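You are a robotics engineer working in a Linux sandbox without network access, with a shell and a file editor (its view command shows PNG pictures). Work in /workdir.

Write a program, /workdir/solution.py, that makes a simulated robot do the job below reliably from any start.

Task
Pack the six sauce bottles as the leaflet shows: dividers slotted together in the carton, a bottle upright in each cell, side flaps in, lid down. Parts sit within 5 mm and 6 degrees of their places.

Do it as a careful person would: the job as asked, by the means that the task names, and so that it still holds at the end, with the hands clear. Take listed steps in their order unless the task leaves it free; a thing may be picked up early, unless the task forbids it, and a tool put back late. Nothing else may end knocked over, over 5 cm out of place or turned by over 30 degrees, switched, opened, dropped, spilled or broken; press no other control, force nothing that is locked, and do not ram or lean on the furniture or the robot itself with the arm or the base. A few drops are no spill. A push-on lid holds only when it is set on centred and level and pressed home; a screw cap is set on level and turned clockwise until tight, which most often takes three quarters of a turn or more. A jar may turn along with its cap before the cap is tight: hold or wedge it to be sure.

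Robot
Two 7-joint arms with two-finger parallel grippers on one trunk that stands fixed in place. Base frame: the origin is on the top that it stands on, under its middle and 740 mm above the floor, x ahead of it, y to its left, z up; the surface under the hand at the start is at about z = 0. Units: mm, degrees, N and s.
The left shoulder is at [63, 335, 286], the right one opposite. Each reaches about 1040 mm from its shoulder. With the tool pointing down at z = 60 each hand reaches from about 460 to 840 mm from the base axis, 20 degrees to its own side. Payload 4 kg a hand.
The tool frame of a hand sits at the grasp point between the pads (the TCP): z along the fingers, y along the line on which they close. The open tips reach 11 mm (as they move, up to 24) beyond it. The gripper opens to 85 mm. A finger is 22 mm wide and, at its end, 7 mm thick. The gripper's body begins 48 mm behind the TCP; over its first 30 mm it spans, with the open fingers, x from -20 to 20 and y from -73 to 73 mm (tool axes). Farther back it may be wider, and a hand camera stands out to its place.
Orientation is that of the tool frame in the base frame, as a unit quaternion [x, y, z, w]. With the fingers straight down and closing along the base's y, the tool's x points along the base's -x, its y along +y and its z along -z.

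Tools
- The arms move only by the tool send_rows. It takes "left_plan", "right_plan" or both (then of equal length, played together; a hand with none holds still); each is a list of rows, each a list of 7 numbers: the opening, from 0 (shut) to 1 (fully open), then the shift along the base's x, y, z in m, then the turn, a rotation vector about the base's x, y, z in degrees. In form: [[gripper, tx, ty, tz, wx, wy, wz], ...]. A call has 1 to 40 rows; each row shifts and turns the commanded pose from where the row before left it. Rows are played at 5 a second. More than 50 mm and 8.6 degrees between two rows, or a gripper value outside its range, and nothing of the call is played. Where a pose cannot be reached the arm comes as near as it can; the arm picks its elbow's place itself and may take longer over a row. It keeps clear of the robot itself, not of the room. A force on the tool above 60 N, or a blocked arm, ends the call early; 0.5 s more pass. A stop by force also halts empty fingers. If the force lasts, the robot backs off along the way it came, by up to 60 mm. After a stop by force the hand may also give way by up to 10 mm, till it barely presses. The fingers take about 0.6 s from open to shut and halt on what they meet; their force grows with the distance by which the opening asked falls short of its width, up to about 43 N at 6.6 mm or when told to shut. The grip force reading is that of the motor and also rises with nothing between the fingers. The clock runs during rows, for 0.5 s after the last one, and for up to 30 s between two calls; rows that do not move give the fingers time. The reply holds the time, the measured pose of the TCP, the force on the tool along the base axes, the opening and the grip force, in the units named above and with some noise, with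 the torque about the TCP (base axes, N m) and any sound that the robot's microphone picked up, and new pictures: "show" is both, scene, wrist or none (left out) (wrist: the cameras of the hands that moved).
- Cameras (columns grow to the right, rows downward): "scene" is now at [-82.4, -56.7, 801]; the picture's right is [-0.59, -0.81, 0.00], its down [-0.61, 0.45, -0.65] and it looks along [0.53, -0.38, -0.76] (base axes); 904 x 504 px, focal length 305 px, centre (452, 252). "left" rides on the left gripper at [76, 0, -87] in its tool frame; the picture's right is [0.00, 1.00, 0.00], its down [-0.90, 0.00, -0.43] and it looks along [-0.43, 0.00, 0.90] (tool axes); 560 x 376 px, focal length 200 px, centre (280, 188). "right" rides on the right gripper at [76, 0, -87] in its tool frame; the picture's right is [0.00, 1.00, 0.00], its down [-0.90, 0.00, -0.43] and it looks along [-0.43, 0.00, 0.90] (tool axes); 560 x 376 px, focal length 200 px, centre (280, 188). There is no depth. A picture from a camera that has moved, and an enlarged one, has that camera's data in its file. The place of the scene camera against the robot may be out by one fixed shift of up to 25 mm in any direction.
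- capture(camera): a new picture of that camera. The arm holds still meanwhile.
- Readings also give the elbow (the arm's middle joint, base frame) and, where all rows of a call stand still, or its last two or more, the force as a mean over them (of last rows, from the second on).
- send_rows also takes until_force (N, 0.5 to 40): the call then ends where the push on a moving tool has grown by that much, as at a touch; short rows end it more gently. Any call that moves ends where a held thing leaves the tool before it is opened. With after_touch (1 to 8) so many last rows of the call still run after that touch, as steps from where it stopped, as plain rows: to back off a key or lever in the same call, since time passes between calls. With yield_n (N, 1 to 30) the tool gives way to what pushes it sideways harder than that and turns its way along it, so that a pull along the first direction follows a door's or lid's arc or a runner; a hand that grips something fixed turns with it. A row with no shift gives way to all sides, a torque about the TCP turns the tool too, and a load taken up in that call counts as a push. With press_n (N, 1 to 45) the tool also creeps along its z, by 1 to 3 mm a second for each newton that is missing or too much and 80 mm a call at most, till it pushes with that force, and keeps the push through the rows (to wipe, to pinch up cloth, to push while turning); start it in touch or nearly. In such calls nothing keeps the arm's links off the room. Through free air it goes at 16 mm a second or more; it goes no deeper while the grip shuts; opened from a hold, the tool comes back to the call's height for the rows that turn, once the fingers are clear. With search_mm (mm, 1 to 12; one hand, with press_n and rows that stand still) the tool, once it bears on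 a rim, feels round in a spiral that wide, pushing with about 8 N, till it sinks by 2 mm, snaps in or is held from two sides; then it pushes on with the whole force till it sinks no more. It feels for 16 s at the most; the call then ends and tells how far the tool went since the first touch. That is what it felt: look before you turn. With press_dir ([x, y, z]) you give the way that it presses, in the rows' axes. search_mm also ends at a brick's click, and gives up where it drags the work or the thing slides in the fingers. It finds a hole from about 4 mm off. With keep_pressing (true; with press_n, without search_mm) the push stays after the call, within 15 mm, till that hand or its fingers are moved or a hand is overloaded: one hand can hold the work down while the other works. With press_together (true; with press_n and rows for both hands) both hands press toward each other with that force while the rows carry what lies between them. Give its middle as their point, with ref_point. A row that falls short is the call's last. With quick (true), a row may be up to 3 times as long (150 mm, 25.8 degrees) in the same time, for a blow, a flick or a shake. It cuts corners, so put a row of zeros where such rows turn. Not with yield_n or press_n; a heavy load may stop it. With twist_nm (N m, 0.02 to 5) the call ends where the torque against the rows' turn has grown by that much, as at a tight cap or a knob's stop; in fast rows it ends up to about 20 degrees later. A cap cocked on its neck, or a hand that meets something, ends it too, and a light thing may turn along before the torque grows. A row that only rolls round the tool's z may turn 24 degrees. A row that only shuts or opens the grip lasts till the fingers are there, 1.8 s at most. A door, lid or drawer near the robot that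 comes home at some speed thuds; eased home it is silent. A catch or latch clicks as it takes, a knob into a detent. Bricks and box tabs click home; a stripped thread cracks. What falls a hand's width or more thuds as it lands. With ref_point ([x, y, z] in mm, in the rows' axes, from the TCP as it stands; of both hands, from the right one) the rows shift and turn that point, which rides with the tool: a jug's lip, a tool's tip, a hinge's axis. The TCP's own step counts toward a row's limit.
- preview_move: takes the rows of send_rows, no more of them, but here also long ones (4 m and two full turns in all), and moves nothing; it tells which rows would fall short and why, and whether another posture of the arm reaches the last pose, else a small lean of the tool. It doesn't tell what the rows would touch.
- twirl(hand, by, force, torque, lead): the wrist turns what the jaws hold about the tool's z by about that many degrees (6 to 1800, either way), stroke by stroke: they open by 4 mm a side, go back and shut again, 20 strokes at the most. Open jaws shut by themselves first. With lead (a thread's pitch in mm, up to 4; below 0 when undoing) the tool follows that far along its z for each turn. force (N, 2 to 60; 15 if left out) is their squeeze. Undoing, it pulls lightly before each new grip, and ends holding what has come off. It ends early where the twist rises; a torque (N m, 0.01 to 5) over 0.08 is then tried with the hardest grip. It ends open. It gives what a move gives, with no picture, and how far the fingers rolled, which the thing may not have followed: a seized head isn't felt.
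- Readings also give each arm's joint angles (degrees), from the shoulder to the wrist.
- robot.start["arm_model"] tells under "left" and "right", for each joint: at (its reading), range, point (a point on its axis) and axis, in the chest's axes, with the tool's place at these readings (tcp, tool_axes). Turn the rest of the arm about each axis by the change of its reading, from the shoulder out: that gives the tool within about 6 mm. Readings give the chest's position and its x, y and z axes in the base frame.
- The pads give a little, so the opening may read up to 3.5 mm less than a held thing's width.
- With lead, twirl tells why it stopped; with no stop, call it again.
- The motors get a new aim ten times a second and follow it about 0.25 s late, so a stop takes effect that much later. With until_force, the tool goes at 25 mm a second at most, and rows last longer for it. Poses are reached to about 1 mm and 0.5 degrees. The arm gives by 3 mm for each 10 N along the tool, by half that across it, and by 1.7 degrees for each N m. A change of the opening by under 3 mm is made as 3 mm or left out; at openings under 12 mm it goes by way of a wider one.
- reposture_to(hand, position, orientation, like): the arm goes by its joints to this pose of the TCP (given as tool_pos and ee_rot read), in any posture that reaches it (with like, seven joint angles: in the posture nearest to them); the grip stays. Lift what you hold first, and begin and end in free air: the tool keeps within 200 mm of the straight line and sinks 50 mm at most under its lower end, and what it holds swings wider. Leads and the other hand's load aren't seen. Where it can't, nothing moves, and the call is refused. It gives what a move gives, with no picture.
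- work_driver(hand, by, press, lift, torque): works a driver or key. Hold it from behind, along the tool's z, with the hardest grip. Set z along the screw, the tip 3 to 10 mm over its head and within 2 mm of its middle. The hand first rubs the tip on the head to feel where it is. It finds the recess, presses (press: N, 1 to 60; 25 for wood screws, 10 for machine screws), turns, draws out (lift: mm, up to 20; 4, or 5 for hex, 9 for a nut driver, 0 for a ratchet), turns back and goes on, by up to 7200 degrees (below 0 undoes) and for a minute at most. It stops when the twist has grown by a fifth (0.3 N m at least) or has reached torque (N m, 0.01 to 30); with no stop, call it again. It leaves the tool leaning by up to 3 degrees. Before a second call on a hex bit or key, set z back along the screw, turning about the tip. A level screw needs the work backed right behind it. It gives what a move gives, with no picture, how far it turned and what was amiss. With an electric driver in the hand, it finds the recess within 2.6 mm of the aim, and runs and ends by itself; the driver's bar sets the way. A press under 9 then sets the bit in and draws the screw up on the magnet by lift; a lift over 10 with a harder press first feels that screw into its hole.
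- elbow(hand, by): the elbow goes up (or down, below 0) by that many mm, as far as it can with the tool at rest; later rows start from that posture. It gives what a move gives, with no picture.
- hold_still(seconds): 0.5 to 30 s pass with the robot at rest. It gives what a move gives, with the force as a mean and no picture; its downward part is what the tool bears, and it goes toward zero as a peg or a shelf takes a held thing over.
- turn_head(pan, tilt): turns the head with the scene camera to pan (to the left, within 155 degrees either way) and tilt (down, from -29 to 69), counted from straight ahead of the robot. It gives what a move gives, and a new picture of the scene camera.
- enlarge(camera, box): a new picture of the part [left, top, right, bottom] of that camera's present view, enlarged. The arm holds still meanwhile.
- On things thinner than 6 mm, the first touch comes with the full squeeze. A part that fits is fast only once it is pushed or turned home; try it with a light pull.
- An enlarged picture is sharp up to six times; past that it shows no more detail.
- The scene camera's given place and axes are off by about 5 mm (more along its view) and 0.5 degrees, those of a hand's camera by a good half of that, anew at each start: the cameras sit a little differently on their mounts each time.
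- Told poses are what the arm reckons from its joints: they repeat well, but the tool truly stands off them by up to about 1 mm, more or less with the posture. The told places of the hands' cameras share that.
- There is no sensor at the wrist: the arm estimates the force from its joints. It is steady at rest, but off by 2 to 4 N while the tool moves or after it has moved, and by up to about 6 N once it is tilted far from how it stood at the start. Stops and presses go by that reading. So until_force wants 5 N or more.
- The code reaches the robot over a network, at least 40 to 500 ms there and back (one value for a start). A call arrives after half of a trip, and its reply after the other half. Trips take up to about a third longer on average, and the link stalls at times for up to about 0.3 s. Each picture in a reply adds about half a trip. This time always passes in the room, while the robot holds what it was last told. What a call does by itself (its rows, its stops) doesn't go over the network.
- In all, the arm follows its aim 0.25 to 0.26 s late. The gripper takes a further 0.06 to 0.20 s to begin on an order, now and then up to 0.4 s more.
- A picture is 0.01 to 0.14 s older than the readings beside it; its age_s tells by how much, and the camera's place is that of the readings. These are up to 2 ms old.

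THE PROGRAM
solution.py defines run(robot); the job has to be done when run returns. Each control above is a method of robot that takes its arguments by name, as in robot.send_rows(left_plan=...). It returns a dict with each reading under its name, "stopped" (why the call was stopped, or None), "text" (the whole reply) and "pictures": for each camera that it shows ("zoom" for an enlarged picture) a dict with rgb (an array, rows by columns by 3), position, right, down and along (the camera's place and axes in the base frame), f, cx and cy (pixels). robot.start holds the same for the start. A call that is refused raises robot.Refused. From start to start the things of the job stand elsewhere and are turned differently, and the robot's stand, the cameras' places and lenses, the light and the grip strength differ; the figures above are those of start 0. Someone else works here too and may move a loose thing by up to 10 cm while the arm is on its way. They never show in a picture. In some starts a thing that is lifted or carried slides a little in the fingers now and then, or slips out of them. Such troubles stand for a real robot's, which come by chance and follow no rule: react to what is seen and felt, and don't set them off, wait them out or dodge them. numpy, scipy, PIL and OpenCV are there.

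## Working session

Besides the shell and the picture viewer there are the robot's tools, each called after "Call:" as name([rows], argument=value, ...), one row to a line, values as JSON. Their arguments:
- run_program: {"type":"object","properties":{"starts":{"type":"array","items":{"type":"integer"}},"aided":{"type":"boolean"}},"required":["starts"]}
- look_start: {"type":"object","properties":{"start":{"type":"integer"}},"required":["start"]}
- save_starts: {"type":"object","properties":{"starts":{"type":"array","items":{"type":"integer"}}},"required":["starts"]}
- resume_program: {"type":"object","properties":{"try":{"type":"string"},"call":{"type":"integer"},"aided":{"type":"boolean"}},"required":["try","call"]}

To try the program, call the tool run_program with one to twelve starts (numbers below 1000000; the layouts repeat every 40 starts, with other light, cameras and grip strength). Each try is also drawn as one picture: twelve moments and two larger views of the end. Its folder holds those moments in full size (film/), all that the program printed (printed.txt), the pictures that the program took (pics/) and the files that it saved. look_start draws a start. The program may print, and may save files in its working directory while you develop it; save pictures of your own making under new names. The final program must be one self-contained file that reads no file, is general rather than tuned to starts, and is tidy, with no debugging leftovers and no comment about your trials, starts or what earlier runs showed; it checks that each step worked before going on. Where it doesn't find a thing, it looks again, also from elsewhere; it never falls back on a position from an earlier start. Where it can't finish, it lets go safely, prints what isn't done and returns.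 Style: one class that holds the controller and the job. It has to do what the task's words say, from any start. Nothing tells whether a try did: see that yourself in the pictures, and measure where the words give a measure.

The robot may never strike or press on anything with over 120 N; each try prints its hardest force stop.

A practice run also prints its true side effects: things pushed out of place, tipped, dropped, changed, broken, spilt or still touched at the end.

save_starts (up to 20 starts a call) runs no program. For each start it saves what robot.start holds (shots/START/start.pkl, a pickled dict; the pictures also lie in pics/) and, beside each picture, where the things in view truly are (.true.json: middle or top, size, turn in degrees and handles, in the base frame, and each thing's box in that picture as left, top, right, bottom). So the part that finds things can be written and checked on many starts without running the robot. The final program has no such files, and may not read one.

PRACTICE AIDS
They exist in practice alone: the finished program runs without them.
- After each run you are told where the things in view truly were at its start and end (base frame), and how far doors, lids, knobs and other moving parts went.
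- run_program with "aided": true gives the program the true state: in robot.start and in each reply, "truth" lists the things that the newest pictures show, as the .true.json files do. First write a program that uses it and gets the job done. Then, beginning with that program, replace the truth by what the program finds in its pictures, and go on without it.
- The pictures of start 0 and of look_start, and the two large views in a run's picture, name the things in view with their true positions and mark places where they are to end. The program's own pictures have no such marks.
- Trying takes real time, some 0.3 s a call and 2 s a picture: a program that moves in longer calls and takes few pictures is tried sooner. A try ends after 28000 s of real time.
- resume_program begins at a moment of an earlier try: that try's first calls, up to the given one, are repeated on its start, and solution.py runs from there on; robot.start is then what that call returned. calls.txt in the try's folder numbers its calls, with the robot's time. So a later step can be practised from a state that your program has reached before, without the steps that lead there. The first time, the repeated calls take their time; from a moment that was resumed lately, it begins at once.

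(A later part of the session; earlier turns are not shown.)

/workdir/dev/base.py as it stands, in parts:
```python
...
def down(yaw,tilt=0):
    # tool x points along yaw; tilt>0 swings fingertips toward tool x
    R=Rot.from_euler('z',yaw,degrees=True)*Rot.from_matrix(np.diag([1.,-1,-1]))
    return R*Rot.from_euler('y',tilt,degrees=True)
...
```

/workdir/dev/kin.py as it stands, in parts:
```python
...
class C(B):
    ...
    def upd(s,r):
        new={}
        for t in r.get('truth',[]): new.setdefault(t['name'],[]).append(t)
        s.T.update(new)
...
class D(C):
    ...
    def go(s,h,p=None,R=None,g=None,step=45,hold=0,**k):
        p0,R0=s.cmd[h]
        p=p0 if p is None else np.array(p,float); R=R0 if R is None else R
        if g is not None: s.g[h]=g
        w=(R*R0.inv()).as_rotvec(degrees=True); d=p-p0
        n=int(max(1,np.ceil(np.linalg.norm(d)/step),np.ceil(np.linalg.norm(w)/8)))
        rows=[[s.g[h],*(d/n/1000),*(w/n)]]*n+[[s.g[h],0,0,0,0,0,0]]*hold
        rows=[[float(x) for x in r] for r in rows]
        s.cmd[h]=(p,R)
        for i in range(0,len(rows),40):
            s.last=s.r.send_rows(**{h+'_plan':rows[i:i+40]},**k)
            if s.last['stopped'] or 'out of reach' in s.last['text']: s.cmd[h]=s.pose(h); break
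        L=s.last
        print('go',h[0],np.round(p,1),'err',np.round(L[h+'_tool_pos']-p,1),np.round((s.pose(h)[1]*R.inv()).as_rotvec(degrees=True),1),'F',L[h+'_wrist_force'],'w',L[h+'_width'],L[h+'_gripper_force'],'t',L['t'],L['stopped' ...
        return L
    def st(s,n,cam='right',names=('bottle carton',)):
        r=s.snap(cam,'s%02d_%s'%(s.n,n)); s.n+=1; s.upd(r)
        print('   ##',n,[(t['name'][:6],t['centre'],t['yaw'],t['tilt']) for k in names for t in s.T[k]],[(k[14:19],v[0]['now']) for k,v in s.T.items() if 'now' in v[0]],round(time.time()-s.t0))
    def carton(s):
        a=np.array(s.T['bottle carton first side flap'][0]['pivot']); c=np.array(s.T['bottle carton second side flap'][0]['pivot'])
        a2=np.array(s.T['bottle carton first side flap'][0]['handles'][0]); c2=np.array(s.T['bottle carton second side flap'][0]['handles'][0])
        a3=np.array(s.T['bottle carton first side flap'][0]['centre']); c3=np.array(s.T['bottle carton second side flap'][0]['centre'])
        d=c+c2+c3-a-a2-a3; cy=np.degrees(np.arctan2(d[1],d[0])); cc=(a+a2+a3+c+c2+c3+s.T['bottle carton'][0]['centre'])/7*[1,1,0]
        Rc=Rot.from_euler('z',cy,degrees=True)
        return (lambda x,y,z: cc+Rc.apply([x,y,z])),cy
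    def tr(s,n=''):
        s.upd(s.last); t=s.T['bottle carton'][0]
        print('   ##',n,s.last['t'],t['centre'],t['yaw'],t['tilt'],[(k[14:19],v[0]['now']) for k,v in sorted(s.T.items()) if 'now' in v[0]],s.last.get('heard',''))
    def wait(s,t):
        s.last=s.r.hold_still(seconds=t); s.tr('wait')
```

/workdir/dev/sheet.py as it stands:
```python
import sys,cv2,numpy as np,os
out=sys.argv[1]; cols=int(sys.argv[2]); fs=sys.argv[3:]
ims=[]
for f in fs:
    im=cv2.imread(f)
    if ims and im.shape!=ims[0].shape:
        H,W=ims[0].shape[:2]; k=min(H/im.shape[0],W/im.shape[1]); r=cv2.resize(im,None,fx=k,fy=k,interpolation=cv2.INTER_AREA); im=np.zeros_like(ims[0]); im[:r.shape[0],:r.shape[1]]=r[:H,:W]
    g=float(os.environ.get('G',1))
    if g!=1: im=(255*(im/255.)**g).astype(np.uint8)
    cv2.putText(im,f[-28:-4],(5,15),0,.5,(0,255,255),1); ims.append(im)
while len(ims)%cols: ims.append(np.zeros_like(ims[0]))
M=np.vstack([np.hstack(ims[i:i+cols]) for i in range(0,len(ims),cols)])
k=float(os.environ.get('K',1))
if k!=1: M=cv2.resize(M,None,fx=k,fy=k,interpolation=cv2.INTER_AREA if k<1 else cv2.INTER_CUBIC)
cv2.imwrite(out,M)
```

Call:
resume_program(try="runs/009_start35", call=185, aided=true)

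```text
start 35: the program ran to its end; ended at 473 s after 81 calls; force stops 0; side effects: none; picture: runs/016_start35/film.png
truly, at the start (base frame, mm): bottle carton middle [311.0, -386.0, 57.0], turned -107.0 degrees; long divider middle [481.0, -743.0, 50.0], turned -155.0 degrees; short divider middle [462.0, -702.0, 50.0], turned -155.0 degrees; short divider middle [443.0, -662.0, 50.0], turned -155.0 degrees; sauce bottle middle [491.0, -556.0, 52.0], turned -103.0 degrees; sauce bottle middle [398.0, -176.0, 52.0], turned -86.0 degrees; sauce bottle middle [222.0, -52.0, 52.0], turned 149.0 degrees; sauce bottle middle [305.0, -217.0, 52.0], turned -156.0 degrees; sauce bottle middle [200.0, -198.0, 52.0], turned -19.0 degrees; sauce bottle middle [530.0, -67.0, 52.0], turned -37.0 degrees; leaflet middle [63.0, -675.0, 133.0], turned 83.0 degrees; bottle carton second side flap middle [282.0, -479.0, 132.0], turned to 118.0 degrees (shut 0.0, open 170.0); bottle carton first side flap middle [340.0, -293.0, 132.0], turned to 118.0 degrees (shut 0.0, open 170.0); bottle carton lid middle [388.0, -409.0, 169.0], turned to 112.0 degrees (shut 0.0, open 170.0); divider rest middle [462.0, -702.0, 12.0], turned 115.0 degrees; orange t-shirt middle [340.0, 186.0, 28.0], its own corners (two of the hem, then the upper outer ends) [[403.0, 168.0, 2.0], [374.0, 255.0, 2.0], [344.0, 282.0, 1.0], [384.0, 104.0, 1.0]], the middle of its top edge [240.0, 207.0, 2.0], 20% lying open
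truly, at the end (base frame, mm): bottle carton middle [310.0, -386.0, 57.0], turned -108.0 degrees; long divider middle [310.0, -385.0, 45.0], turned 72.0 degrees; short divider middle [318.0, -358.0, 45.0], turned -17.0 degrees; short divider middle [301.0, -412.0, 45.0], turned -18.0 degrees; sauce bottle middle [356.0, -340.0, 55.0], turned 132.0 degrees; sauce bottle middle [319.0, -450.0, 55.0], turned 7.0 degrees; sauce bottle middle [339.0, -396.0, 55.0], turned -79.0 degrees; sauce bottle middle [284.0, -378.0, 55.0], turned 113.0 degrees; sauce bottle middle [265.0, -432.0, 55.0], turned 10.0 degrees; sauce bottle middle [301.0, -321.0, 55.0], turned -174.0 degrees; bottle carton lid middle [392.0, -412.0, 166.0], turned to 118.9 degrees (shut 0.0, open 170.0); bottle carton first side flap middle [340.0, -293.0, 132.0], turned to 118.7 degrees (shut 0.0, open 170.0); bottle carton second side flap middle [281.0, -479.0, 132.0], turned to 118.7 degrees (shut 0.0, open 170.0); orange t-shirt middle [340.0, 186.0, 28.0], its own corners (two of the hem, then the upper outer ends) [[403.0, 168.0, 2.0], [374.0, 255.0, 2.0], [344.0, 282.0, 1.0], [384.0, 104.0, 1.0]], the middle of its top edge [240.0, 207.0, 2.0], 20% lying open; folded orange t-shirt middle [365.0, 565.0, 31.0], turned 91.0 degrees
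truly, parts that move: bottle carton second side flap turns from 0 (shut) to 170 (open) degrees: 118 at the start, 118 to 118.7 on the way, 118.7 at the end; bottle carton first side flap turns from 0 (shut) to 170 (open) degrees: 118 at the start, 118 to 118.7 on the way, 118.7 at the end; bottle carton lid turns from 0 (shut) to 170 (open) degrees: 112 at the start, 58.4 to 163.1 on the way, 118.9 at the end
.2 -0.7] F [1.0, -1.0, -1.3] w 25.6 0.0 t 434.8  
go r [ 436.4 -426.1  190.2] err [ 1.1  1.6 -0.7] [ 0.2  0.1 -0.7] F [-0.6, -0.4, -0.3] w 25.6 0.0 t 435.8  
go r [ 436.4 -426.1  190.2] err [ 1.4  1.5 -0.9] [ 0.2  0.1 -0.7] F [-0.4, -0.4, -0.3] w 85.2 0.1 t 437.7  
   ## rel out 3 437.7 [310.0, -386.0, 57.0] -108.0 0 [('first', 118.6), ('lid', 139.1), ('secon', 118.6)] 
go r [ 408.  -417.1  211.2] err [ 0.9  2.  -1.1] [ 0.3  0.  -0.2] F [-0.9, -1.3, -0.6] w 25.2 0.1 t 439.1  
go r [ 374.4 -406.4  220.6] err [ 1.   1.6 -0.5] [ 0.3  0.1 -0.3] F [-1.2, 1.2, -1.3] w 25.2 0.0 t 440.5  
go r [ 339.8 -395.4  217.4] err [ 1.2  2.2 -0. ] [ 0.4 -0.2 -0.1] F [0.8, -0.2, -1.4] w 25.2 0.0 t 441.8  
go r [ 308.3 -385.3  202. ] err [ 0.8  1.8 -0.2] [ 0.5 -0.1 -0.1] F [-0.4, -0.1, -0.3] w 25.6 0.5 t 443.2  
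   ## wait 449.8 [310.0, -386.0, 57.0] -108.0 0 [('first', 118.7), ('lid', 58.5), ('secon', 118.7)] 
go r [ 339.8 -395.4  217.4] err [ 1.5  2.1 -0.4] [ 0.5 -0.1 -0.1] F [-1.8, -0.6, -0.1] w 25.2 0.2 t 451.1  
go r [ 339.8 -395.4  217.4] err [ 1.3  2.1 -0.5] [ 0.5 -0.1 -0.1] F [-1.9, -0.8, -0.2] w 85.2 0.0 t 453.1  
   ## rel in 4 453.1 [310.0, -386.0, 57.0] -108.0 0 [('first', 118.7), ('lid', 83.9), ('secon', 118.7)] 
go r [ 376.6 -407.1  220.4] err [ 1.5  2.2 -0.5] [ 0.5  0.1 -0. ] F [-0.3, -0.3, -2.7] w 25.2 0.1 t 454.5  
go r [ 411.9 -418.3  209.1] err [ 1.7  2.5 -0.6] [ 0.2  0.1 -0.3] F [1.5, 1.4, -0.9] w 25.2 0.0 t 456.1  
go r [ 440.9 -427.5  185.2] err [ 1.4  2.3 -0.7] [ 0.4  0.1 -0.2] F [-0.2, 0.1, 0.0] w 25.2 0.2 t 457.4  
go r [ 459.7 -433.5  151.9] err [ 0.9  2.4 -1. ] [ 0.2  0.1 -0.5] F [-0.3, -0.5, 1.2] w 25.2 0.7 t 458.8  
   ## wait 465.4 [310.0, -386.0, 57.0] -108.0 0 [('first', 118.7), ('lid', 163.0), ('secon', 118.7)] 
go r [ 450.1 -430.5  172.4] err [ 1.1  1.9 -0.2] [ 0.1 -0.2 -0.4] F [0.8, 1.0, 1.1] w 25.2 0.0 t 466.3  
go r [ 436.4 -426.1  190.2] err [ 1.5  2.7 -0.5] [ 0.3 -0.2 -0.3] F [0.1, -1.5, -0.9] w 25.2 0.0 t 467.3  
go r [ 436.4 -426.1  190.2] err [ 1.5  2.8 -0.4] [ 0.3 -0.2 -0.3] F [0.1, -1.0, -0.5] w 85.2 0.1 t 469.3  
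   ## rel out 4 469.3 [310.0, -386.0, 57.0] -108.0 0 [('first', 118.7), ('lid', 139.0), ('secon', 118.7)] 
go r [ 404.  -415.8  213. ] err [ 0.8  2.2 -0.1] [ 0.3 -0.  -0.4] F [-0.9, 1.0, -1.5] w 25.6 0.0 t 470.6  
go r [ 365.7 -403.6  221. ] err [ 1.6  2.9 -0.4] [ 0.4 -0.1 -0.3] F [0.4, -0.2, -1.3] w 25.6 0.1 t 472.0  
go r [ 365.7 -403.6  336. ] err [ 0.7  2.1 -0.2] [ 0.7  0.1 -0.4] F [0.3, 0.3, -2.5] w 85.2 0.2 t 473.2
```

```bash
cd /workdir && grep '##' runs/016_start35/printed.txt; python3 dev/sheet.py dev/o.png 2 runs/006_start35/leafz[1-4].png
```

```text
   ## a [('bottle', [310.0, -386.0, 57.0], -108.0, 0)] [('lid', 112.1), ('secon', 118.0), ('first', 118.0)] 0
   ## on 313.6 [310.0, -386.0, 57.0] -108.0 0 [('first', 118.0), ('lid', 112.1), ('secon', 118.0)] 
   ## wait 323.7 [310.0, -386.0, 57.0] -108.0 0 [('first', 118.2), ('lid', 58.9), ('secon', 118.2)] 
   ## rel in 0 327.1 [310.0, -386.0, 57.0] -108.0 0 [('first', 118.3), ('lid', 73.4), ('secon', 118.3)] 
   ## wait 339.1 [310.0, -386.0, 57.0] -108.0 0 [('first', 118.3), ('lid', 162.6), ('secon', 118.3)] 
   ## rel out 0 342.8 [310.0, -386.0, 57.0] -108.0 0 [('first', 118.3), ('lid', 139.0), ('secon', 118.3)] 
   ## wait 354.9 [310.0, -386.0, 57.0] -108.0 0 [('first', 118.3), ('lid', 59.1), ('secon', 118.3)] 
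   ## rel in 1 358.6 [310.0, -386.0, 57.0] -108.0 0 [('first', 118.3), ('lid', 84.4), ('secon', 118.3)] 
   ## wait 370.9 [310.0, -386.0, 57.0] -108.0 0 [('first', 118.3), ('lid', 162.9), ('secon', 118.3)] 
   ## rel out 1 374.8 [310.0, -386.0, 57.0] -108.0 0 [('first', 118.3), ('lid', 139.4), ('secon', 118.3)] 
   ## wait 386.9 [310.0, -386.0, 57.0] -108.0 0 [('first', 118.5), ('lid', 58.7), ('secon', 118.5)] 
   ## rel in 2 390.4 [310.0, -386.0, 57.0] -108.0 0 [('first', 118.5), ('lid', 84.2), ('secon', 118.5)] 
   ## wait 402.4 [310.0, -386.0, 57.0] -108.0 0 [('first', 118.5), ('lid', 162.9), ('secon', 118.5)] 
   ## rel out 2 406.3 [310.0, -386.0, 57.0] -108.0 0 [('first', 118.5), ('lid', 139.1), ('secon', 118.5)] 
   ## wait 418.4 [310.0, -386.0, 57.0] -108.0 0 [('first', 118.6), ('lid', 58.5), ('secon', 118.6)] 
   ## rel in 3 421.8 [310.0, -386.0, 57.0] -108.0 0 [('first', 118.6), ('lid', 84.0), ('secon', 118.6)] 
   ## wait 433.8 [310.0, -386.0, 57.0] -108.0 0 [('first', 118.6), ('lid', 162.5), ('secon', 118.6)] 
   ## rel out 3 437.7 [310.0, -386.0, 57.0] -108.0 0 [('first', 118.6), ('lid', 139.1), ('secon', 118.6)] 
   ## wait 449.8 [310.0, -386.0, 57.0] -108.0 0 [('first', 118.7), ('lid', 58.5), ('secon', 118.7)] 
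   ## rel in 4 453.1 [310.0, -386.0, 57.0] -108.0 0 [('first', 118.7), ('lid', 83.9), ('secon', 118.7)] 
   ## wait 465.4 [310.0, -386.0, 57.0] -108.0 0 [('first', 118.7), ('lid', 163.0), ('secon', 118.7)] 
   ## rel out 4 469.3 [310.0, -386.0, 57.0] -108.0 0 [('first', 118.7), ('lid', 139.0), ('secon', 118.7)] 
```

View /workdir/dev/o.png

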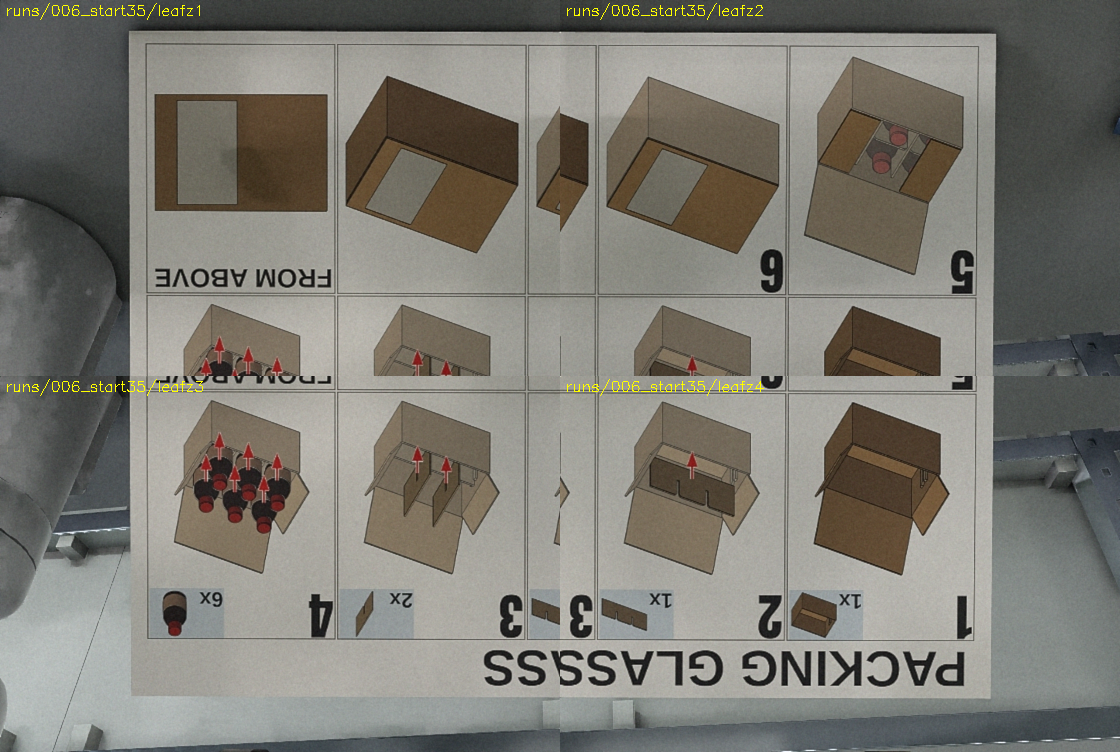

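```bash
cd /workdir && sed -i "s/^        print('go',h\[0\]/        if not getattr(s,'quiet',0) or L['stopped']: print('go',h[0]/" dev/kin.py && cat dev/base.py dev/kin.py - > solution.py <<'EOF'
def run(robot):
    b=D(robot); h='right'; b.quiet=1
    b.st('a'); W,cy=b.carton(); b.g[h]=1
    def Q(a,r=105):
        t=np.radians(a); return W(0,58-r*np.cos(t),116+r*np.sin(t))
    ax=W(1,0,0)-W(0,0,0)
    def O(a): return Rot.from_rotvec(ax*-(a-90)*.5,degrees=True)*down(cy)
    b.go(h,Q(118,200),O(118)); b.go(h,Q(118),O(118),step=20); b.tr('on')
    cur=118
    def to(a):
        nonlocal cur
        for x in np.linspace(cur,a,int(abs(a-cur)/25)+2)[1:]: b.go(h,Q(x),O(x),g=.3,step=12)
        cur=a
    def lid(): b.upd(b.last); return b.T['bottle carton lid'][0]['now']
    for a in (55,135,55,115,55,100,55,90,55,80,55,72,55):
        s=np.sign(a-cur); to(a); b.last=robot.hold_still(seconds=6); x=lid()
        to(a-s*15); b.go(h,g=1,hold=3); print(a,x,lid(),round(lid()-x,1))
    b.go(h,Q(70,220),g=1)
EOF
```

```text
(no output)
```

Call:
resume_program(try="runs/016_start35", call=266, aided=true)

```text
start 35: the program ran to its end; ended at 632 s after 66 calls; force stops 0; side effects: none; picture: runs/017_start35/film.png
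truly, at the start (base frame, mm): bottle carton middle [311.0, -386.0, 57.0], turned -107.0 degrees; long divider middle [481.0, -743.0, 50.0], turned -155.0 degrees; short divider middle [462.0, -702.0, 50.0], turned -155.0 degrees; short divider middle [443.0, -662.0, 50.0], turned -155.0 degrees; sauce bottle middle [491.0, -556.0, 52.0], turned -103.0 degrees; sauce bottle middle [398.0, -176.0, 52.0], turned -86.0 degrees; sauce bottle middle [222.0, -52.0, 52.0], turned 149.0 degrees; sauce bottle middle [305.0, -217.0, 52.0], turned -156.0 degrees; sauce bottle middle [200.0, -198.0, 52.0], turned -19.0 degrees; sauce bottle middle [530.0, -67.0, 52.0], turned -37.0 degrees; leaflet middle [63.0, -675.0, 133.0], turned 83.0 degrees; bottle carton second side flap middle [282.0, -479.0, 132.0], turned to 118.0 degrees (shut 0.0, open 170.0); bottle carton first side flap middle [340.0, -293.0, 132.0], turned to 118.0 degrees (shut 0.0, open 170.0); bottle carton lid middle [388.0, -409.0, 169.0], turned to 112.0 degrees (shut 0.0, open 170.0); divider rest middle [462.0, -702.0, 12.0], turned 115.0 degrees; orange t-shirt middle [340.0, 186.0, 28.0], its own corners (two of the hem, then the upper outer ends) [[403.0, 168.0, 2.0], [374.0, 255.0, 2.0], [344.0, 282.0, 1.0], [384.0, 104.0, 1.0]], the middle of its top edge [240.0, 207.0, 2.0], 20% lying open
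truly, at the end (base frame, mm): bottle carton middle [310.0, -386.0, 57.0], turned -108.0 degrees; long divider middle [309.0, -385.0, 45.0], turned 72.0 degrees; short divider middle [318.0, -358.0, 45.0], turned -17.0 degrees; short divider middle [301.0, -412.0, 45.0], turned -18.0 degrees; sauce bottle middle [356.0, -340.0, 55.0], turned 132.0 degrees; sauce bottle middle [319.0, -450.0, 55.0], turned 7.0 degrees; sauce bottle middle [339.0, -396.0, 55.0], turned -79.0 degrees; sauce bottle middle [284.0, -378.0, 55.0], turned 113.0 degrees; sauce bottle middle [264.0, -432.0, 55.0], turned 10.0 degrees; sauce bottle middle [301.0, -321.0, 55.0], turned -174.0 degrees; bottle carton lid middle [359.0, -401.0, 173.0], turned to 83.8 degrees (shut 0.0, open 170.0); bottle carton second side flap middle [280.0, -479.0, 132.0], turned to 118.9 degrees (shut 0.0, open 170.0); bottle carton first side flap middle [339.0, -293.0, 132.0], turned to 118.9 degrees (shut 0.0, open 170.0); orange t-shirt middle [340.0, 186.0, 28.0], its own corners (two of the hem, then the upper outer ends) [[403.0, 168.0, 2.0], [374.0, 255.0, 2.0], [344.0, 282.0, 1.0], [384.0, 104.0, 1.0]], the middle of its top edge [240.0, 207.0, 2.0], 20% lying open; folded orange t-shirt middle [365.0, 565.0, 31.0], turned 91.0 degrees; leaflet middle [63.0, -675.0, 133.0], turned 83.0 degrees
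truly, parts that move: bottle carton second side flap turns from 0 (shut) to 170 (open) degrees: 118 at the start, 118 to 118.9 on the way, 118.9 at the end; bottle carton first side flap turns from 0 (shut) to 170 (open) degrees: 118 at the start, 118 to 118.9 on the way, 118.9 at the end; bottle carton lid turns from 0 (shut) to 170 (open) degrees: 112 at the start, 58.4 to 163.1 on the way, 83.8 at the end
   ## a [('bottle', [310.0, -386.0, 57.0], -108.0, 0)] [('lid', 118.9), ('first', 118.7), ('secon', 118.7)] 1
   ## on 476.1 [310.0, -386.0, 57.0] -108.0 0 [('first', 118.7), ('lid', 118.9), ('secon', 118.7)] 
55 58.4 83.7 25.3
135 133.5 106.5 -27.0
55 58.9 83.7 24.8
115 110.7 96.4 -14.3
55 59.0 83.8 24.8
100 94.3 91.3 -3.0
55 58.8 83.8 25.0
90 84.9 83.7 -1.2
55 59.2 83.8 24.6
80 83.8 83.8 0.0
55 59.1 83.8 24.7
72 78.7 79.8 1.1
55 59.2 83.8 24.6
```

```bash
cd /workdir && cat dev/base.py dev/kin.py - > solution.py <<'EOF'
def run(robot):
    b=D(robot); h='right'; b.quiet=1
    b.st('a'); W,cy=b.carton()
    b.go(h,W(0,135,330),down(cy+90),g=0); b.go(h,W(0,135,205+24))
    def P(a,r=100):
        t=np.radians(a); return W(0,58-r*np.cos(t)+1.5*np.sin(t)+11,116+r*np.sin(t)+1.5*np.cos(t)+24)
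    def lid(): b.upd(b.last); return b.T['bottle carton lid'][0]['now']
    a=112
    for i in range(12):
        a=max(0,min(a-4,lid()-15) if i<6 else a-12)
        b.go(h,P(a),step=5); b.last=robot.hold_still(seconds=5); x=lid()
        b.go(h,P(a+16),step=4);b.go(h,P(a+32),step=4); y=lid(); b.last=robot.hold_still(seconds=6)
        print(a,x,y,lid(),round(lid()-x,1))
        if a==0: break
EOF
```

```text
(no output)
```

Call:
resume_program(try="runs/009_start35", call=185, aided=true)

```text
start 35: the program ran to its end; ended at 544 s after 63 calls; force stops 0; side effects: none; picture: runs/018_start35/film.png
truly, at the start (base frame, mm): bottle carton middle [311.0, -386.0, 57.0], turned -107.0 degrees; long divider middle [481.0, -743.0, 50.0], turned -155.0 degrees; short divider middle [462.0, -702.0, 50.0], turned -155.0 degrees; short divider middle [443.0, -662.0, 50.0], turned -155.0 degrees; sauce bottle middle [491.0, -556.0, 52.0], turned -103.0 degrees; sauce bottle middle [398.0, -176.0, 52.0], turned -86.0 degrees; sauce bottle middle [222.0, -52.0, 52.0], turned 149.0 degrees; sauce bottle middle [305.0, -217.0, 52.0], turned -156.0 degrees; sauce bottle middle [200.0, -198.0, 52.0], turned -19.0 degrees; sauce bottle middle [530.0, -67.0, 52.0], turned -37.0 degrees; leaflet middle [63.0, -675.0, 133.0], turned 83.0 degrees; bottle carton second side flap middle [282.0, -479.0, 132.0], turned to 118.0 degrees (shut 0.0, open 170.0); bottle carton first side flap middle [340.0, -293.0, 132.0], turned to 118.0 degrees (shut 0.0, open 170.0); bottle carton lid middle [388.0, -409.0, 169.0], turned to 112.0 degrees (shut 0.0, open 170.0); divider rest middle [462.0, -702.0, 12.0], turned 115.0 degrees; orange t-shirt middle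 [340.0, 186.0, 28.0], its own corners (two of the hem, then the upper outer ends) [[403.0, 168.0, 2.0], [374.0, 255.0, 2.0], [344.0, 282.0, 1.0], [384.0, 104.0, 1.0]], the middle of its top edge [240.0, 207.0, 2.0], 20% lying open
truly, at the end (base frame, mm): bottle carton middle [310.0, -386.0, 57.0], turned -108.0 degrees; long divider middle [309.0, -385.0, 45.0], turned 72.0 degrees; short divider middle [318.0, -358.0, 45.0], turned -17.0 degrees; short divider middle [301.0, -412.0, 45.0], turned -18.0 degrees; sauce bottle middle [356.0, -340.0, 55.0], turned 132.0 degrees; sauce bottle middle [319.0, -450.0, 55.0], turned 7.0 degrees; sauce bottle middle [338.0, -396.0, 55.0], turned -79.0 degrees; sauce bottle middle [284.0, -378.0, 55.0], turned 113.0 degrees; sauce bottle middle [264.0, -432.0, 55.0], turned 10.0 degrees; sauce bottle middle [301.0, -321.0, 55.0], turned -174.0 degrees; bottle carton lid middle [315.0, -387.0, 141.0], turned to 25.8 degrees (shut 0.0, open 170.0); bottle carton second side flap middle [278.0, -486.0, 126.0], turned to 143.1 degrees (shut 0.0, open 170.0); bottle carton first side flap middle [342.0, -286.0, 126.0], turned to 143.1 degrees (shut 0.0, open 170.0); leaflet middle [63.0, -675.0, 133.0], turned 83.0 degrees; divider rest middle [462.0, -702.0, 12.0], turned 115.0 degrees; orange t-shirt middle [340.0, 186.0, 28.0], its own corners (two of the hem, then the upper outer ends) [[403.0, 168.0, 2.0], [374.0, 255.0, 2.0], [344.0, 282.0, 1.0], [384.0, 104.0, 1.0]], the middle of its top edge [240.0, 207.0, 2.0], 20% lying open
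truly, parts that move: bottle carton second side flap turns from 0 (shut) to 170 (open) degrees: 118 at the start, 118 to 170 on the way, 143.1 at the end; bottle carton first side flap turns from 0 (shut) to 170 (open) degrees: 118 at the start, 118 to 170 on the way, 143.1 at the end; bottle carton lid turns from 0 (shut) to 170 (open) degrees: 112 at the start, 1.2 to 112.1 on the way, 25.8 at the end
   ## a [('bottle', [310.0, -386.0, 57.0], -108.0, 0)] [('lid', 112.1), ('secon', 118.0), ('first', 118.0)] 0
97.1 96.7 96.7 96.7 0.0
81.7 82.0 88.2 88.2 6.2
73.2 73.4 85.4 85.4 12.0
69.2 70.1 81.9 81.9 11.8
65.2 66.2 78.5 78.5 12.3
61.2 61.9 75.4 75.4 13.5
49.2 50.8 67.8 67.8 17.0
37.2 38.5 58.6 58.6 20.1
25.200000000000003 26.9 49.1 49.1 22.2
13.200000000000003 15.1 38.9 38.9 23.8
1.2000000000000028 2.2 27.4 27.4 25.2
0 1.3 25.8 25.8 24.5
```

```bash
cd /workdir && cat dev/base.py dev/kin.py - > solution.py <<'EOF'
def run(robot):
    b=D(robot); h='right'; b.quiet=1
    b.st('a'); W,cy=b.carton(); b.g[h]=.6
    def Q(a,r=105):
        t=np.radians(a); return W(0,58-r*np.cos(t),116+r*np.sin(t))
    ax=W(1,0,0)-W(0,0,0)
    def O(a): return Rot.from_rotvec(ax*-(a-90),degrees=True)*down(cy)
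    def show(n):
        L=b.last; F=np.array(L[h+'_wrist_force']); M=np.array(L[h+'_moment'])
        T=(M+np.cross((np.array(L[h+'_tool_pos'])-W(0,58,116))/1000,F))@ax
        b.tr('%s F%s M%.2f T%.2f w%.1f'%(n,F,M@ax,T,L[h+'_width']))
    b.go(h,W(0,0,340)); b.go(h,Q(112)+[0,0,80],O(90)); b.go(h,Q(112),step=20); show('on')
    b.go(h,Q(100),step=8); b.go(h,Q(90),step=8); b.go(h,g=.3,hold=2); b.go(h,g=0,hold=3); show('grip')
    for a in (88,86,85,84,83,82,81,80,79,78,77,76,74,72,70):
        b.go(h,Q(a,104),O(a),hold=10); show(a)
    b.go(h,g=.4,hold=3); show('open')
    b.go(h,Q(70,170),step=15); show('off'); b.wait(3)
    b.st('end')
EOF
python3 dev/sheet.py dev/o.png 3 runs/006_start35/div[0-2].png runs/006_start35/divz[0-2].png runs/006_start35/cartz[0-2].png
```

```text
(no output)
```

Call:
resume_program(try="runs/011_start35", call=268, aided=true)

```text
start 35: the program ran to its end; ended at 522 s after 27 calls; force stops 0; side effects: none; picture: runs/019_start35/film.png
truly, at the start (base frame, mm): bottle carton middle [311.0, -386.0, 57.0], turned -107.0 degrees; long divider middle [481.0, -743.0, 50.0], turned -155.0 degrees; short divider middle [462.0, -702.0, 50.0], turned -155.0 degrees; short divider middle [443.0, -662.0, 50.0], turned -155.0 degrees; sauce bottle middle [491.0, -556.0, 52.0], turned -103.0 degrees; sauce bottle middle [398.0, -176.0, 52.0], turned -86.0 degrees; sauce bottle middle [222.0, -52.0, 52.0], turned 149.0 degrees; sauce bottle middle [305.0, -217.0, 52.0], turned -156.0 degrees; sauce bottle middle [200.0, -198.0, 52.0], turned -19.0 degrees; sauce bottle middle [530.0, -67.0, 52.0], turned -37.0 degrees; leaflet middle [63.0, -675.0, 133.0], turned 83.0 degrees; bottle carton second side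 flap middle [282.0, -479.0, 132.0], turned to 118.0 degrees (shut 0.0, open 170.0); bottle carton first side flap middle [340.0, -293.0, 132.0], turned to 118.0 degrees (shut 0.0, open 170.0); bottle carton lid middle [388.0, -409.0, 169.0], turned to 112.0 degrees (shut 0.0, open 170.0); divider rest middle [462.0, -702.0, 12.0], turned 115.0 degrees; orange t-shirt middle [340.0, 186.0, 28.0], its own corners (two of the hem, then the upper outer ends) [[403.0, 168.0, 2.0], [374.0, 255.0, 2.0], [344.0, 282.0, 1.0], [384.0, 104.0, 1.0]], the middle of its top edge [240.0, 207.0, 2.0], 20% lying open
truly, at the end (base frame, mm): bottle carton middle [301.0, -382.0, 57.0], turned -108.0 degrees; long divider middle [300.0, -382.0, 45.0], turned 72.0 degrees; short divider middle [308.0, -355.0, 45.0], turned -17.0 degrees; short divider middle [291.0, -409.0, 45.0], turned -17.0 degrees; sauce bottle middle [347.0, -336.0, 55.0], turned 132.0 degrees; sauce bottle middle [310.0, -447.0, 55.0], turned 7.0 degrees; sauce bottle middle [329.0, -392.0, 55.0], turned -78.0 degrees; sauce bottle middle [275.0, -374.0, 55.0], turned 113.0 degrees; sauce bottle middle [255.0, -428.0, 55.0], turned 10.0 degrees; sauce bottle middle [292.0, -318.0, 55.0], turned -174.0 degrees; bottle carton lid middle [354.0, -399.0, 173.0], turned to 88.2 degrees (shut 0.0, open 170.0); bottle carton second side flap middle [280.0, -448.0, 126.0], turned to 36.4 degrees (shut 0.0, open 170.0); bottle carton first side flap middle [321.0, -317.0, 126.0], turned to 36.0 degrees (shut 0.0, open 170.0); orange t-shirt middle [340.0, 186.0, 28.0], its own corners (two of the hem, then the upper outer ends) [[403.0, 168.0, 2.0], [374.0, 255.0, 2.0], [344.0, 282.0, 1.0], [384.0, 104.0, 1.0]], the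 middle of its top edge [240.0, 207.0, 2.0], 20% lying open; leaflet middle [63.0, -675.0, 133.0], turned 83.0 degrees; folded orange t-shirt middle [365.0, 565.0, 31.0], turned 91.0 degrees
truly, parts that move: bottle carton second side flap turns from 0 (shut) to 170 (open) degrees: 118 at the start, 22.7 to 118 on the way, 36.4 at the end; bottle carton first side flap turns from 0 (shut) to 170 (open) degrees: 118 at the start, 22.7 to 118 on the way, 36 at the end; bottle carton lid turns from 0 (shut) to 170 (open) degrees: 112 at the start, 80.2 to 112.5 on the way, 88.2 at the end
on', 36.5)] 
   ## 88 F[ 0.7 -1.9  3.1] M-0.22 T-0.36 w2.9 475.1 [311.0, -386.0, 57.0] -108.0 0 [('first', 36.1), ('lid', 88.3), ('secon', 36.5)] 
   ## 86 F[1.2 0.4 1.6] M-0.13 T-0.25 w2.9 477.9 [311.0, -386.0, 57.0] -108.0 0 [('first', 36.1), ('lid', 86.0), ('secon', 36.5)] 
   ## 85 F[ 0.9 -0.6  2.7] M-0.09 T-0.22 w2.9 480.7 [311.0, -386.0, 57.0] -108.0 0 [('first', 36.1), ('lid', 85.1), ('secon', 36.5)] 
   ## 84 F[ 2.9 -1.2  2.2] M-0.24 T-0.58 w2.9 483.4 [310.0, -386.0, 57.0] -108.0 0 [('first', 35.8), ('lid', 84.7), ('secon', 36.2)] 
   ## 83 F[ 3.  -1.6  2.1] M-0.33 T-0.70 w2.9 486.2 [310.0, -386.0, 57.0] -108.0 0 [('first', 35.3), ('lid', 84.4), ('secon', 35.7)] 
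   ## 82 F[ 3.5 -0.3  3.2] M-0.60 T-1.00 w3.1 489.0 [309.0, -386.0, 57.0] -108.0 0 [('first', 34.8), ('lid', 84.1), ('secon', 35.0)] 
   ## 81 F[ 4.  -0.7  3.1] M-0.62 T-1.08 w3.6 491.7 [308.0, -385.0, 57.0] -108.0 0 [('first', 34.0), ('lid', 83.9), ('secon', 34.3)] 
   ## 80 F[ 3.7 -0.7  3.8] M-0.78 T-1.23 w3.6 494.5 [307.0, -385.0, 57.0] -108.0 1 [('first', 33.2), ('lid', 83.7), ('secon', 33.3)] 
   ## 79 F[ 3.5 -1.7  6.6] M-0.73 T-1.25 w4.3 497.3 [307.0, -385.0, 57.0] -108.0 1 [('first', 32.1), ('lid', 83.4), ('secon', 32.3)] 
   ## 78 F[ 4.4 -1.2  5.8] M-0.83 T-1.42 w4.8 500.0 [306.0, -385.0, 57.0] -108.0 1 [('first', 31.0), ('lid', 83.1), ('secon', 31.1)] 
   ## 77 F[ 4.4 -1.2  5.7] M-0.86 T-1.46 w5.2 502.8 [305.0, -384.0, 58.0] -108.0 1 [('first', 29.8), ('lid', 82.8), ('secon', 29.9)] 
   ## 76 F[ 3.8 -1.9  6.9] M-0.69 T-1.28 w5.5 505.6 [304.0, -384.0, 58.0] -108.0 1 [('first', 28.4), ('lid', 82.4), ('secon', 28.5)] 
   ## 74 F[ 3.3 -2.5  6.9] M-0.68 T-1.26 w6.8 508.4 [303.0, -384.0, 58.0] -108.0 1 [('first', 26.8), ('lid', 81.9), ('secon', 26.8)] 
   ## 72 F[ 4.3 -2.   8.1] M-0.48 T-1.21 w7.9 511.1 [302.0, -383.0, 58.0] -108.0 1 [('first', 24.9), ('lid', 81.2), ('secon', 24.9)] 
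   ## 70 F[ 5.  -3.4  9.9] M-0.65 T-1.56 w8.8 513.9 [301.0, -382.0, 58.0] -108.0 1 [('first', 22.7), ('lid', 80.2), ('secon', 22.7)] 
   ## open F[ 0.6  0.8 -1. ] M-0.15 T-0.15 w34.0 516.9 [301.0, -382.0, 57.0] -107.0 0 [('first', 36.1), ('lid', 85.2), ('secon', 36.5)] 
   ## off F[-0.1 -0.2 -1.9] M0.05 T0.17 w34.0 518.5 [301.0, -382.0, 57.0] -108.0 0 [('first', 36.0), ('lid', 88.2), ('secon', 36.4)] 
   ## wait 522.1 [301.0, -382.0, 57.0] -108.0 0 [('first', 36.0), ('lid', 88.2), ('secon', 36.4)] 
   ## end [('bottle', [301.0, -382.0, 57.0], -108.0, 0)] [('lid', 88.2), ('secon', 36.4), ('first', 36.0)] 97
```

View /workdir/dev/o.png

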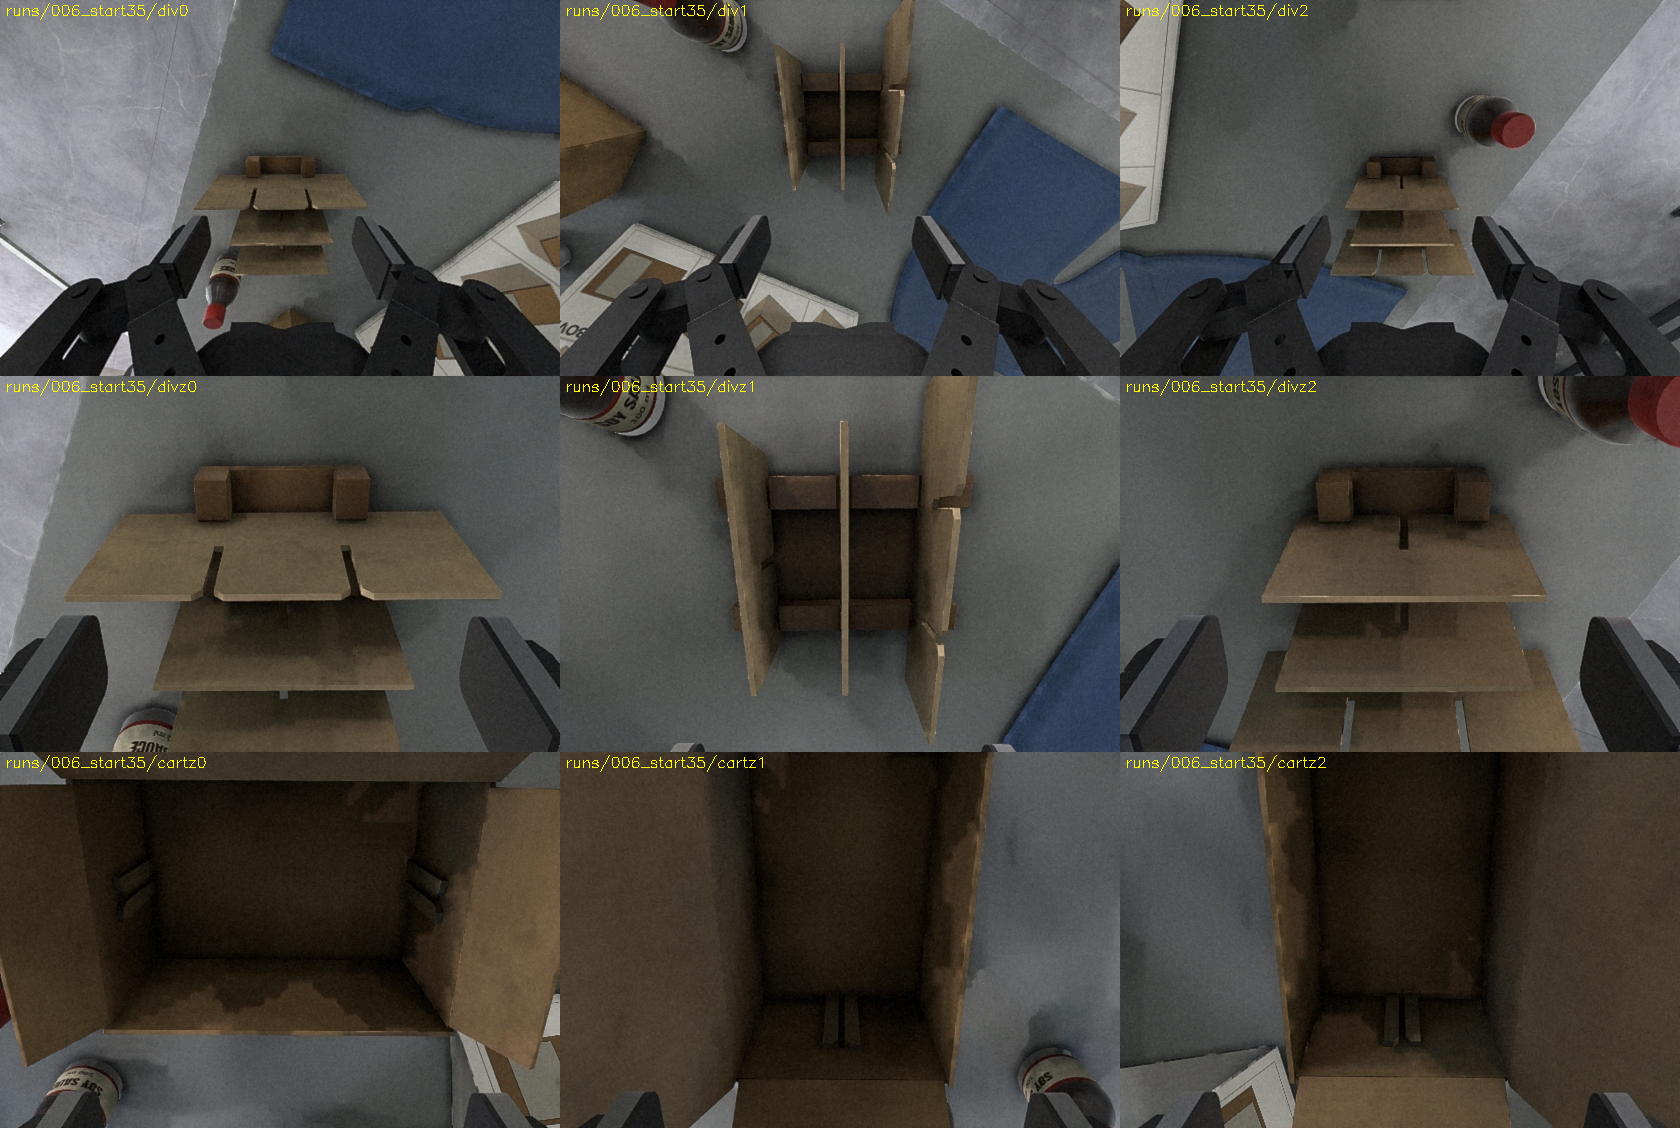

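```bash
cd /workdir && cat > dev/layouts.py <<'EOF'
import json,glob,pickle,numpy as np
def things(s):
    out=[]
    for f in glob.glob(f'/workdir/shots/{s}/pics/*.true.json'):
        for t in json.load(open(f))['things']:
            if not any(o['name']==t['name'] and o['centre']==t['centre'] for o in out): out.append(t)
    T={}
    for t in out: T.setdefault(t['name'],[]).append(t)
    return T
if __name__=='__main__':
  for s in range(40):
    T=things(s); st=pickle.load(open(f'/workdir/shots/{s}/start.pkl','rb'))
    L=T.get('leaflet',[None])[0]
    def loc(p):
        a=np.radians(L['yaw']); d=np.array(p[:2])-L['centre'][:2]
        return np.array([d[0]*np.cos(a)+d[1]*np.sin(a),-d[0]*np.sin(a)+d[1]*np.cos(a)])
    def dist(p): return np.linalg.norm(np.maximum(np.abs(loc(p))-[210,96],0))
    txt=''
    if L:
        for k in ('bottle carton','bottle carton lid','long divider','short divider','sauce bottle'):
            if k in T:
                t=min(T[k],key=lambda t:dist(t['centre'])); txt+=' %s %d%s'%(k[-6:],dist(t['centre']),loc(t['centre']).round() if dist(t['centre'])<130 else '')
    print(s,'L',np.round(st['left_tool_pos']),'R',np.round(st['right_tool_pos']),'nb',len(T.get('sauce bottle',[])),L and (L['centre'][:2],L['yaw']),txt)
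EOF
python3 dev/layouts.py
```

```text
0 L [369. -70. 354.] R [ 172. -661.  363.] nb 6 ([98.0, -732.0], 105.0)  carton 202 on lid 128[ 168. -224.] ivider 169 ivider 146 bottle 87[ 292. -129.]
1 L [458. -35. 385.] R [ 364. -511.  384.] nb 5 None 
2 L [540. -56. 305.] R [  62. -677.  322.] nb 6 ([22.0, -629.0], 92.0)  carton 194 on lid 115[ 106. -212.] ivider 103[-156. -200.] ivider 112[-111. -208.] bottle 150
3 L [538. -77. 296.] R [ 169. -662.  357.] nb 6 ([-4.0, -733.0], 96.0)  carton 163 on lid 82[ 210. -179.] ivider 208 ivider 222 bottle 84[ 290. -123.]
4 L [459. -24. 384.] R [ 383. -533.  316.] nb 6 None 
5 L [541. -51. 307.] R [ 170. -662.  322.] nb 6 ([93.0, -681.0], 77.0)  carton 223 on lid 227 ivider 186 ivider 194 bottle 88[ 294. -124.]
6 L [460.  -3. 360.] R [ 408. -477.  376.] nb 6 None 
7 L [542. -22. 307.] R [ 169. -663.  369.] nb 6 ([34.0, -632.0], 85.0)  carton 326 on lid 284 ivider 169 ivider 165 bottle 96[ 182. -193.]
8 L [459. -24. 385.] R [ 363. -507.  343.] nb 6 ([65.0, -712.0], 103.0)  carton 231 on lid 228 ivider 136 ivider 161 bottle 169
9 L [460.  -6. 381.] R [ 396. -486.  371.] nb 6 None 
10 L [544.  -1. 295.] R [ 414. -475.  364.] nb 6 None 
11 L [460. -12. 364.] R [ 445. -471.  322.] nb 6 None 
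12 L [543. -18. 290.] R [ 481. -540.  314.] nb 6 None 
13 L [543. -23. 312.] R [ 169. -662.  374.] nb 6 ([120.0, -713.0], 77.0)  carton 128[ 241. -220.] on lid 50[ 230. -142.] ivider 178 ivider 126[  87. -222.] bottle 141
14 L [542. -36. 316.] R [ 420. -456.  378.] nb 6 None 
15 L [459. -24. 385.] R [ 472. -545.  293.] nb 6 ([406.0, -632.0], 144.0)  carton 179 on lid 179 ivider 219 ivider 237 bottle 184
16 L [460.  -2. 385.] R [ 442. -608.  312.] nb 6 ([94.0, -674.0], 99.0)  carton 268 on lid 339 ivider 258 ivider 265 bottle 124[ 331. -125.]
17 L [459. -27. 385.] R [ 206. -781.  285.] nb 6 ([-2.0, -647.0], 96.0)  carton 182 on lid 260 ivider 188 ivider 151 bottle 320
18 L [445. 117. 326.] R [ 401. -226.  360.] nb 6 None 
19 L [543. -21. 315.] R [ 450. -523.  346.] nb 6 None 
20 L [537. -86. 290.] R [  67. -680.  345.] nb 6 ([23.0, -624.0], 87.0)  carton 135 on lid 207 ivider 151 ivider 96[  31. -193.] bottle 203
21 L [543. -18. 296.] R [ 415. -442.  327.] nb 6 None 
22 L [456. -60. 384.] R [ 349. -543.  347.] nb 6 ([89.0, -683.0], 73.0)  carton 181 on lid 231 ivider 162 ivider 168 bottle 239
23 L [458. -45. 371.] R [ 206. -781.  287.] nb 6 ([1.0, -635.0], 78.0)  carton 219 on lid 299 ivider 298 ivider 273 bottle 78[ 206. -174.]
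24 L [460. -18. 385.] R [  67. -681.  356.] nb 6 ([37.0, -664.0], 104.0)  carton 228 on lid 193 ivider 145 ivider 139 bottle 149
25 L [460. -23. 375.] R [  62. -676.  330.] nb 6 ([-31.0, -655.0], 108.0)  carton 223 on lid 221 ivider 147 ivider 162 bottle 209
26 L [441. 130. 292.] R [ 472. -269.  326.] nb 6 None 
27 L [542. -35. 313.] R [  70. -805.  286.] nb 6 ([5.0, -667.0], 98.0)  carton 191 on lid 111[  98. -208.] ivider 139 ivider 162 bottle 120[ 280. -195.]
28 L [454. -71. 385.] R [  62. -676.  334.] nb 6 ([-30.0, -635.0], 92.0)  carton 372 on lid 294 ivider 144 ivider 170 bottle 135
29 L [460.  -2. 385.] R [ 207. -781.  284.] nb 6 ([53.0, -761.0], 98.0)  carton 145 on lid 223 ivider 213 ivider 212 bottle 269
30 L [460. -22. 385.] R [ 206. -781.  282.] nb 6 ([46.0, -707.0], 83.0)  carton 196 on lid 276 ivider 211 ivider 184 bottle 78[289. -95.]
31 L [458. -38. 385.] R [ 207. -781.  301.] nb 6 ([36.0, -628.0], 97.0)  carton 180 on lid 172 ivider 173 ivider 190 bottle 119[ 290. -185.]
32 L [457. -54. 385.] R [ 207. -782.  291.] nb 6 ([2.0, -677.0], 98.0)  carton 175 on lid 99[  75. -195.] ivider 222 ivider 237 bottle 187
33 L [538. -79. 294.] R [ 397. -486.  332.] nb 6 ([62.0, -648.0], 79.0)  carton 144 on lid 70[ 218. -167.] ivider 193 ivider 213 bottle 285
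34 L [542. -28. 308.] R [ 511. -559.  281.] nb 6 ([422.0, -616.0], 147.0)  carton 211 on lid 187 ivider 250 ivider 244 bottle 156
35 L [370. -67. 385.] R [ 173. -661.  328.] nb 6 ([63.0, -675.0], 83.0)  carton 157 on lid 215 ivider 327 ivider 279 bottle 280
36 L [456. -58. 384.] R [  69. -806.  292.] nb 6 ([52.0, -645.0], 83.0)  carton 81[ 194. -178.] on lid 1[190. -98.] ivider 163 ivider 170 bottle 179
37 L [540. -59. 286.] R [ 354. -546.  385.] nb 6 ([74.0, -638.0], 97.0)  carton 182 on lid 175 ivider 183 bottle 179
38 L [538. -79. 300.] R [ 419. -625.  290.] nb 6 ([71.0, -651.0], 89.0)  carton 166 on lid 222 ivider 105[  80. -202.] ivider 114[ 124. -211.] bottle 187
39 L [536. -89. 255.] R [ 417. -468.  280.] nb 6 ([87.0, -653.0], 107.0)  carton 298 on lid 318 ivider 232 ivider 241 bottle 133
```

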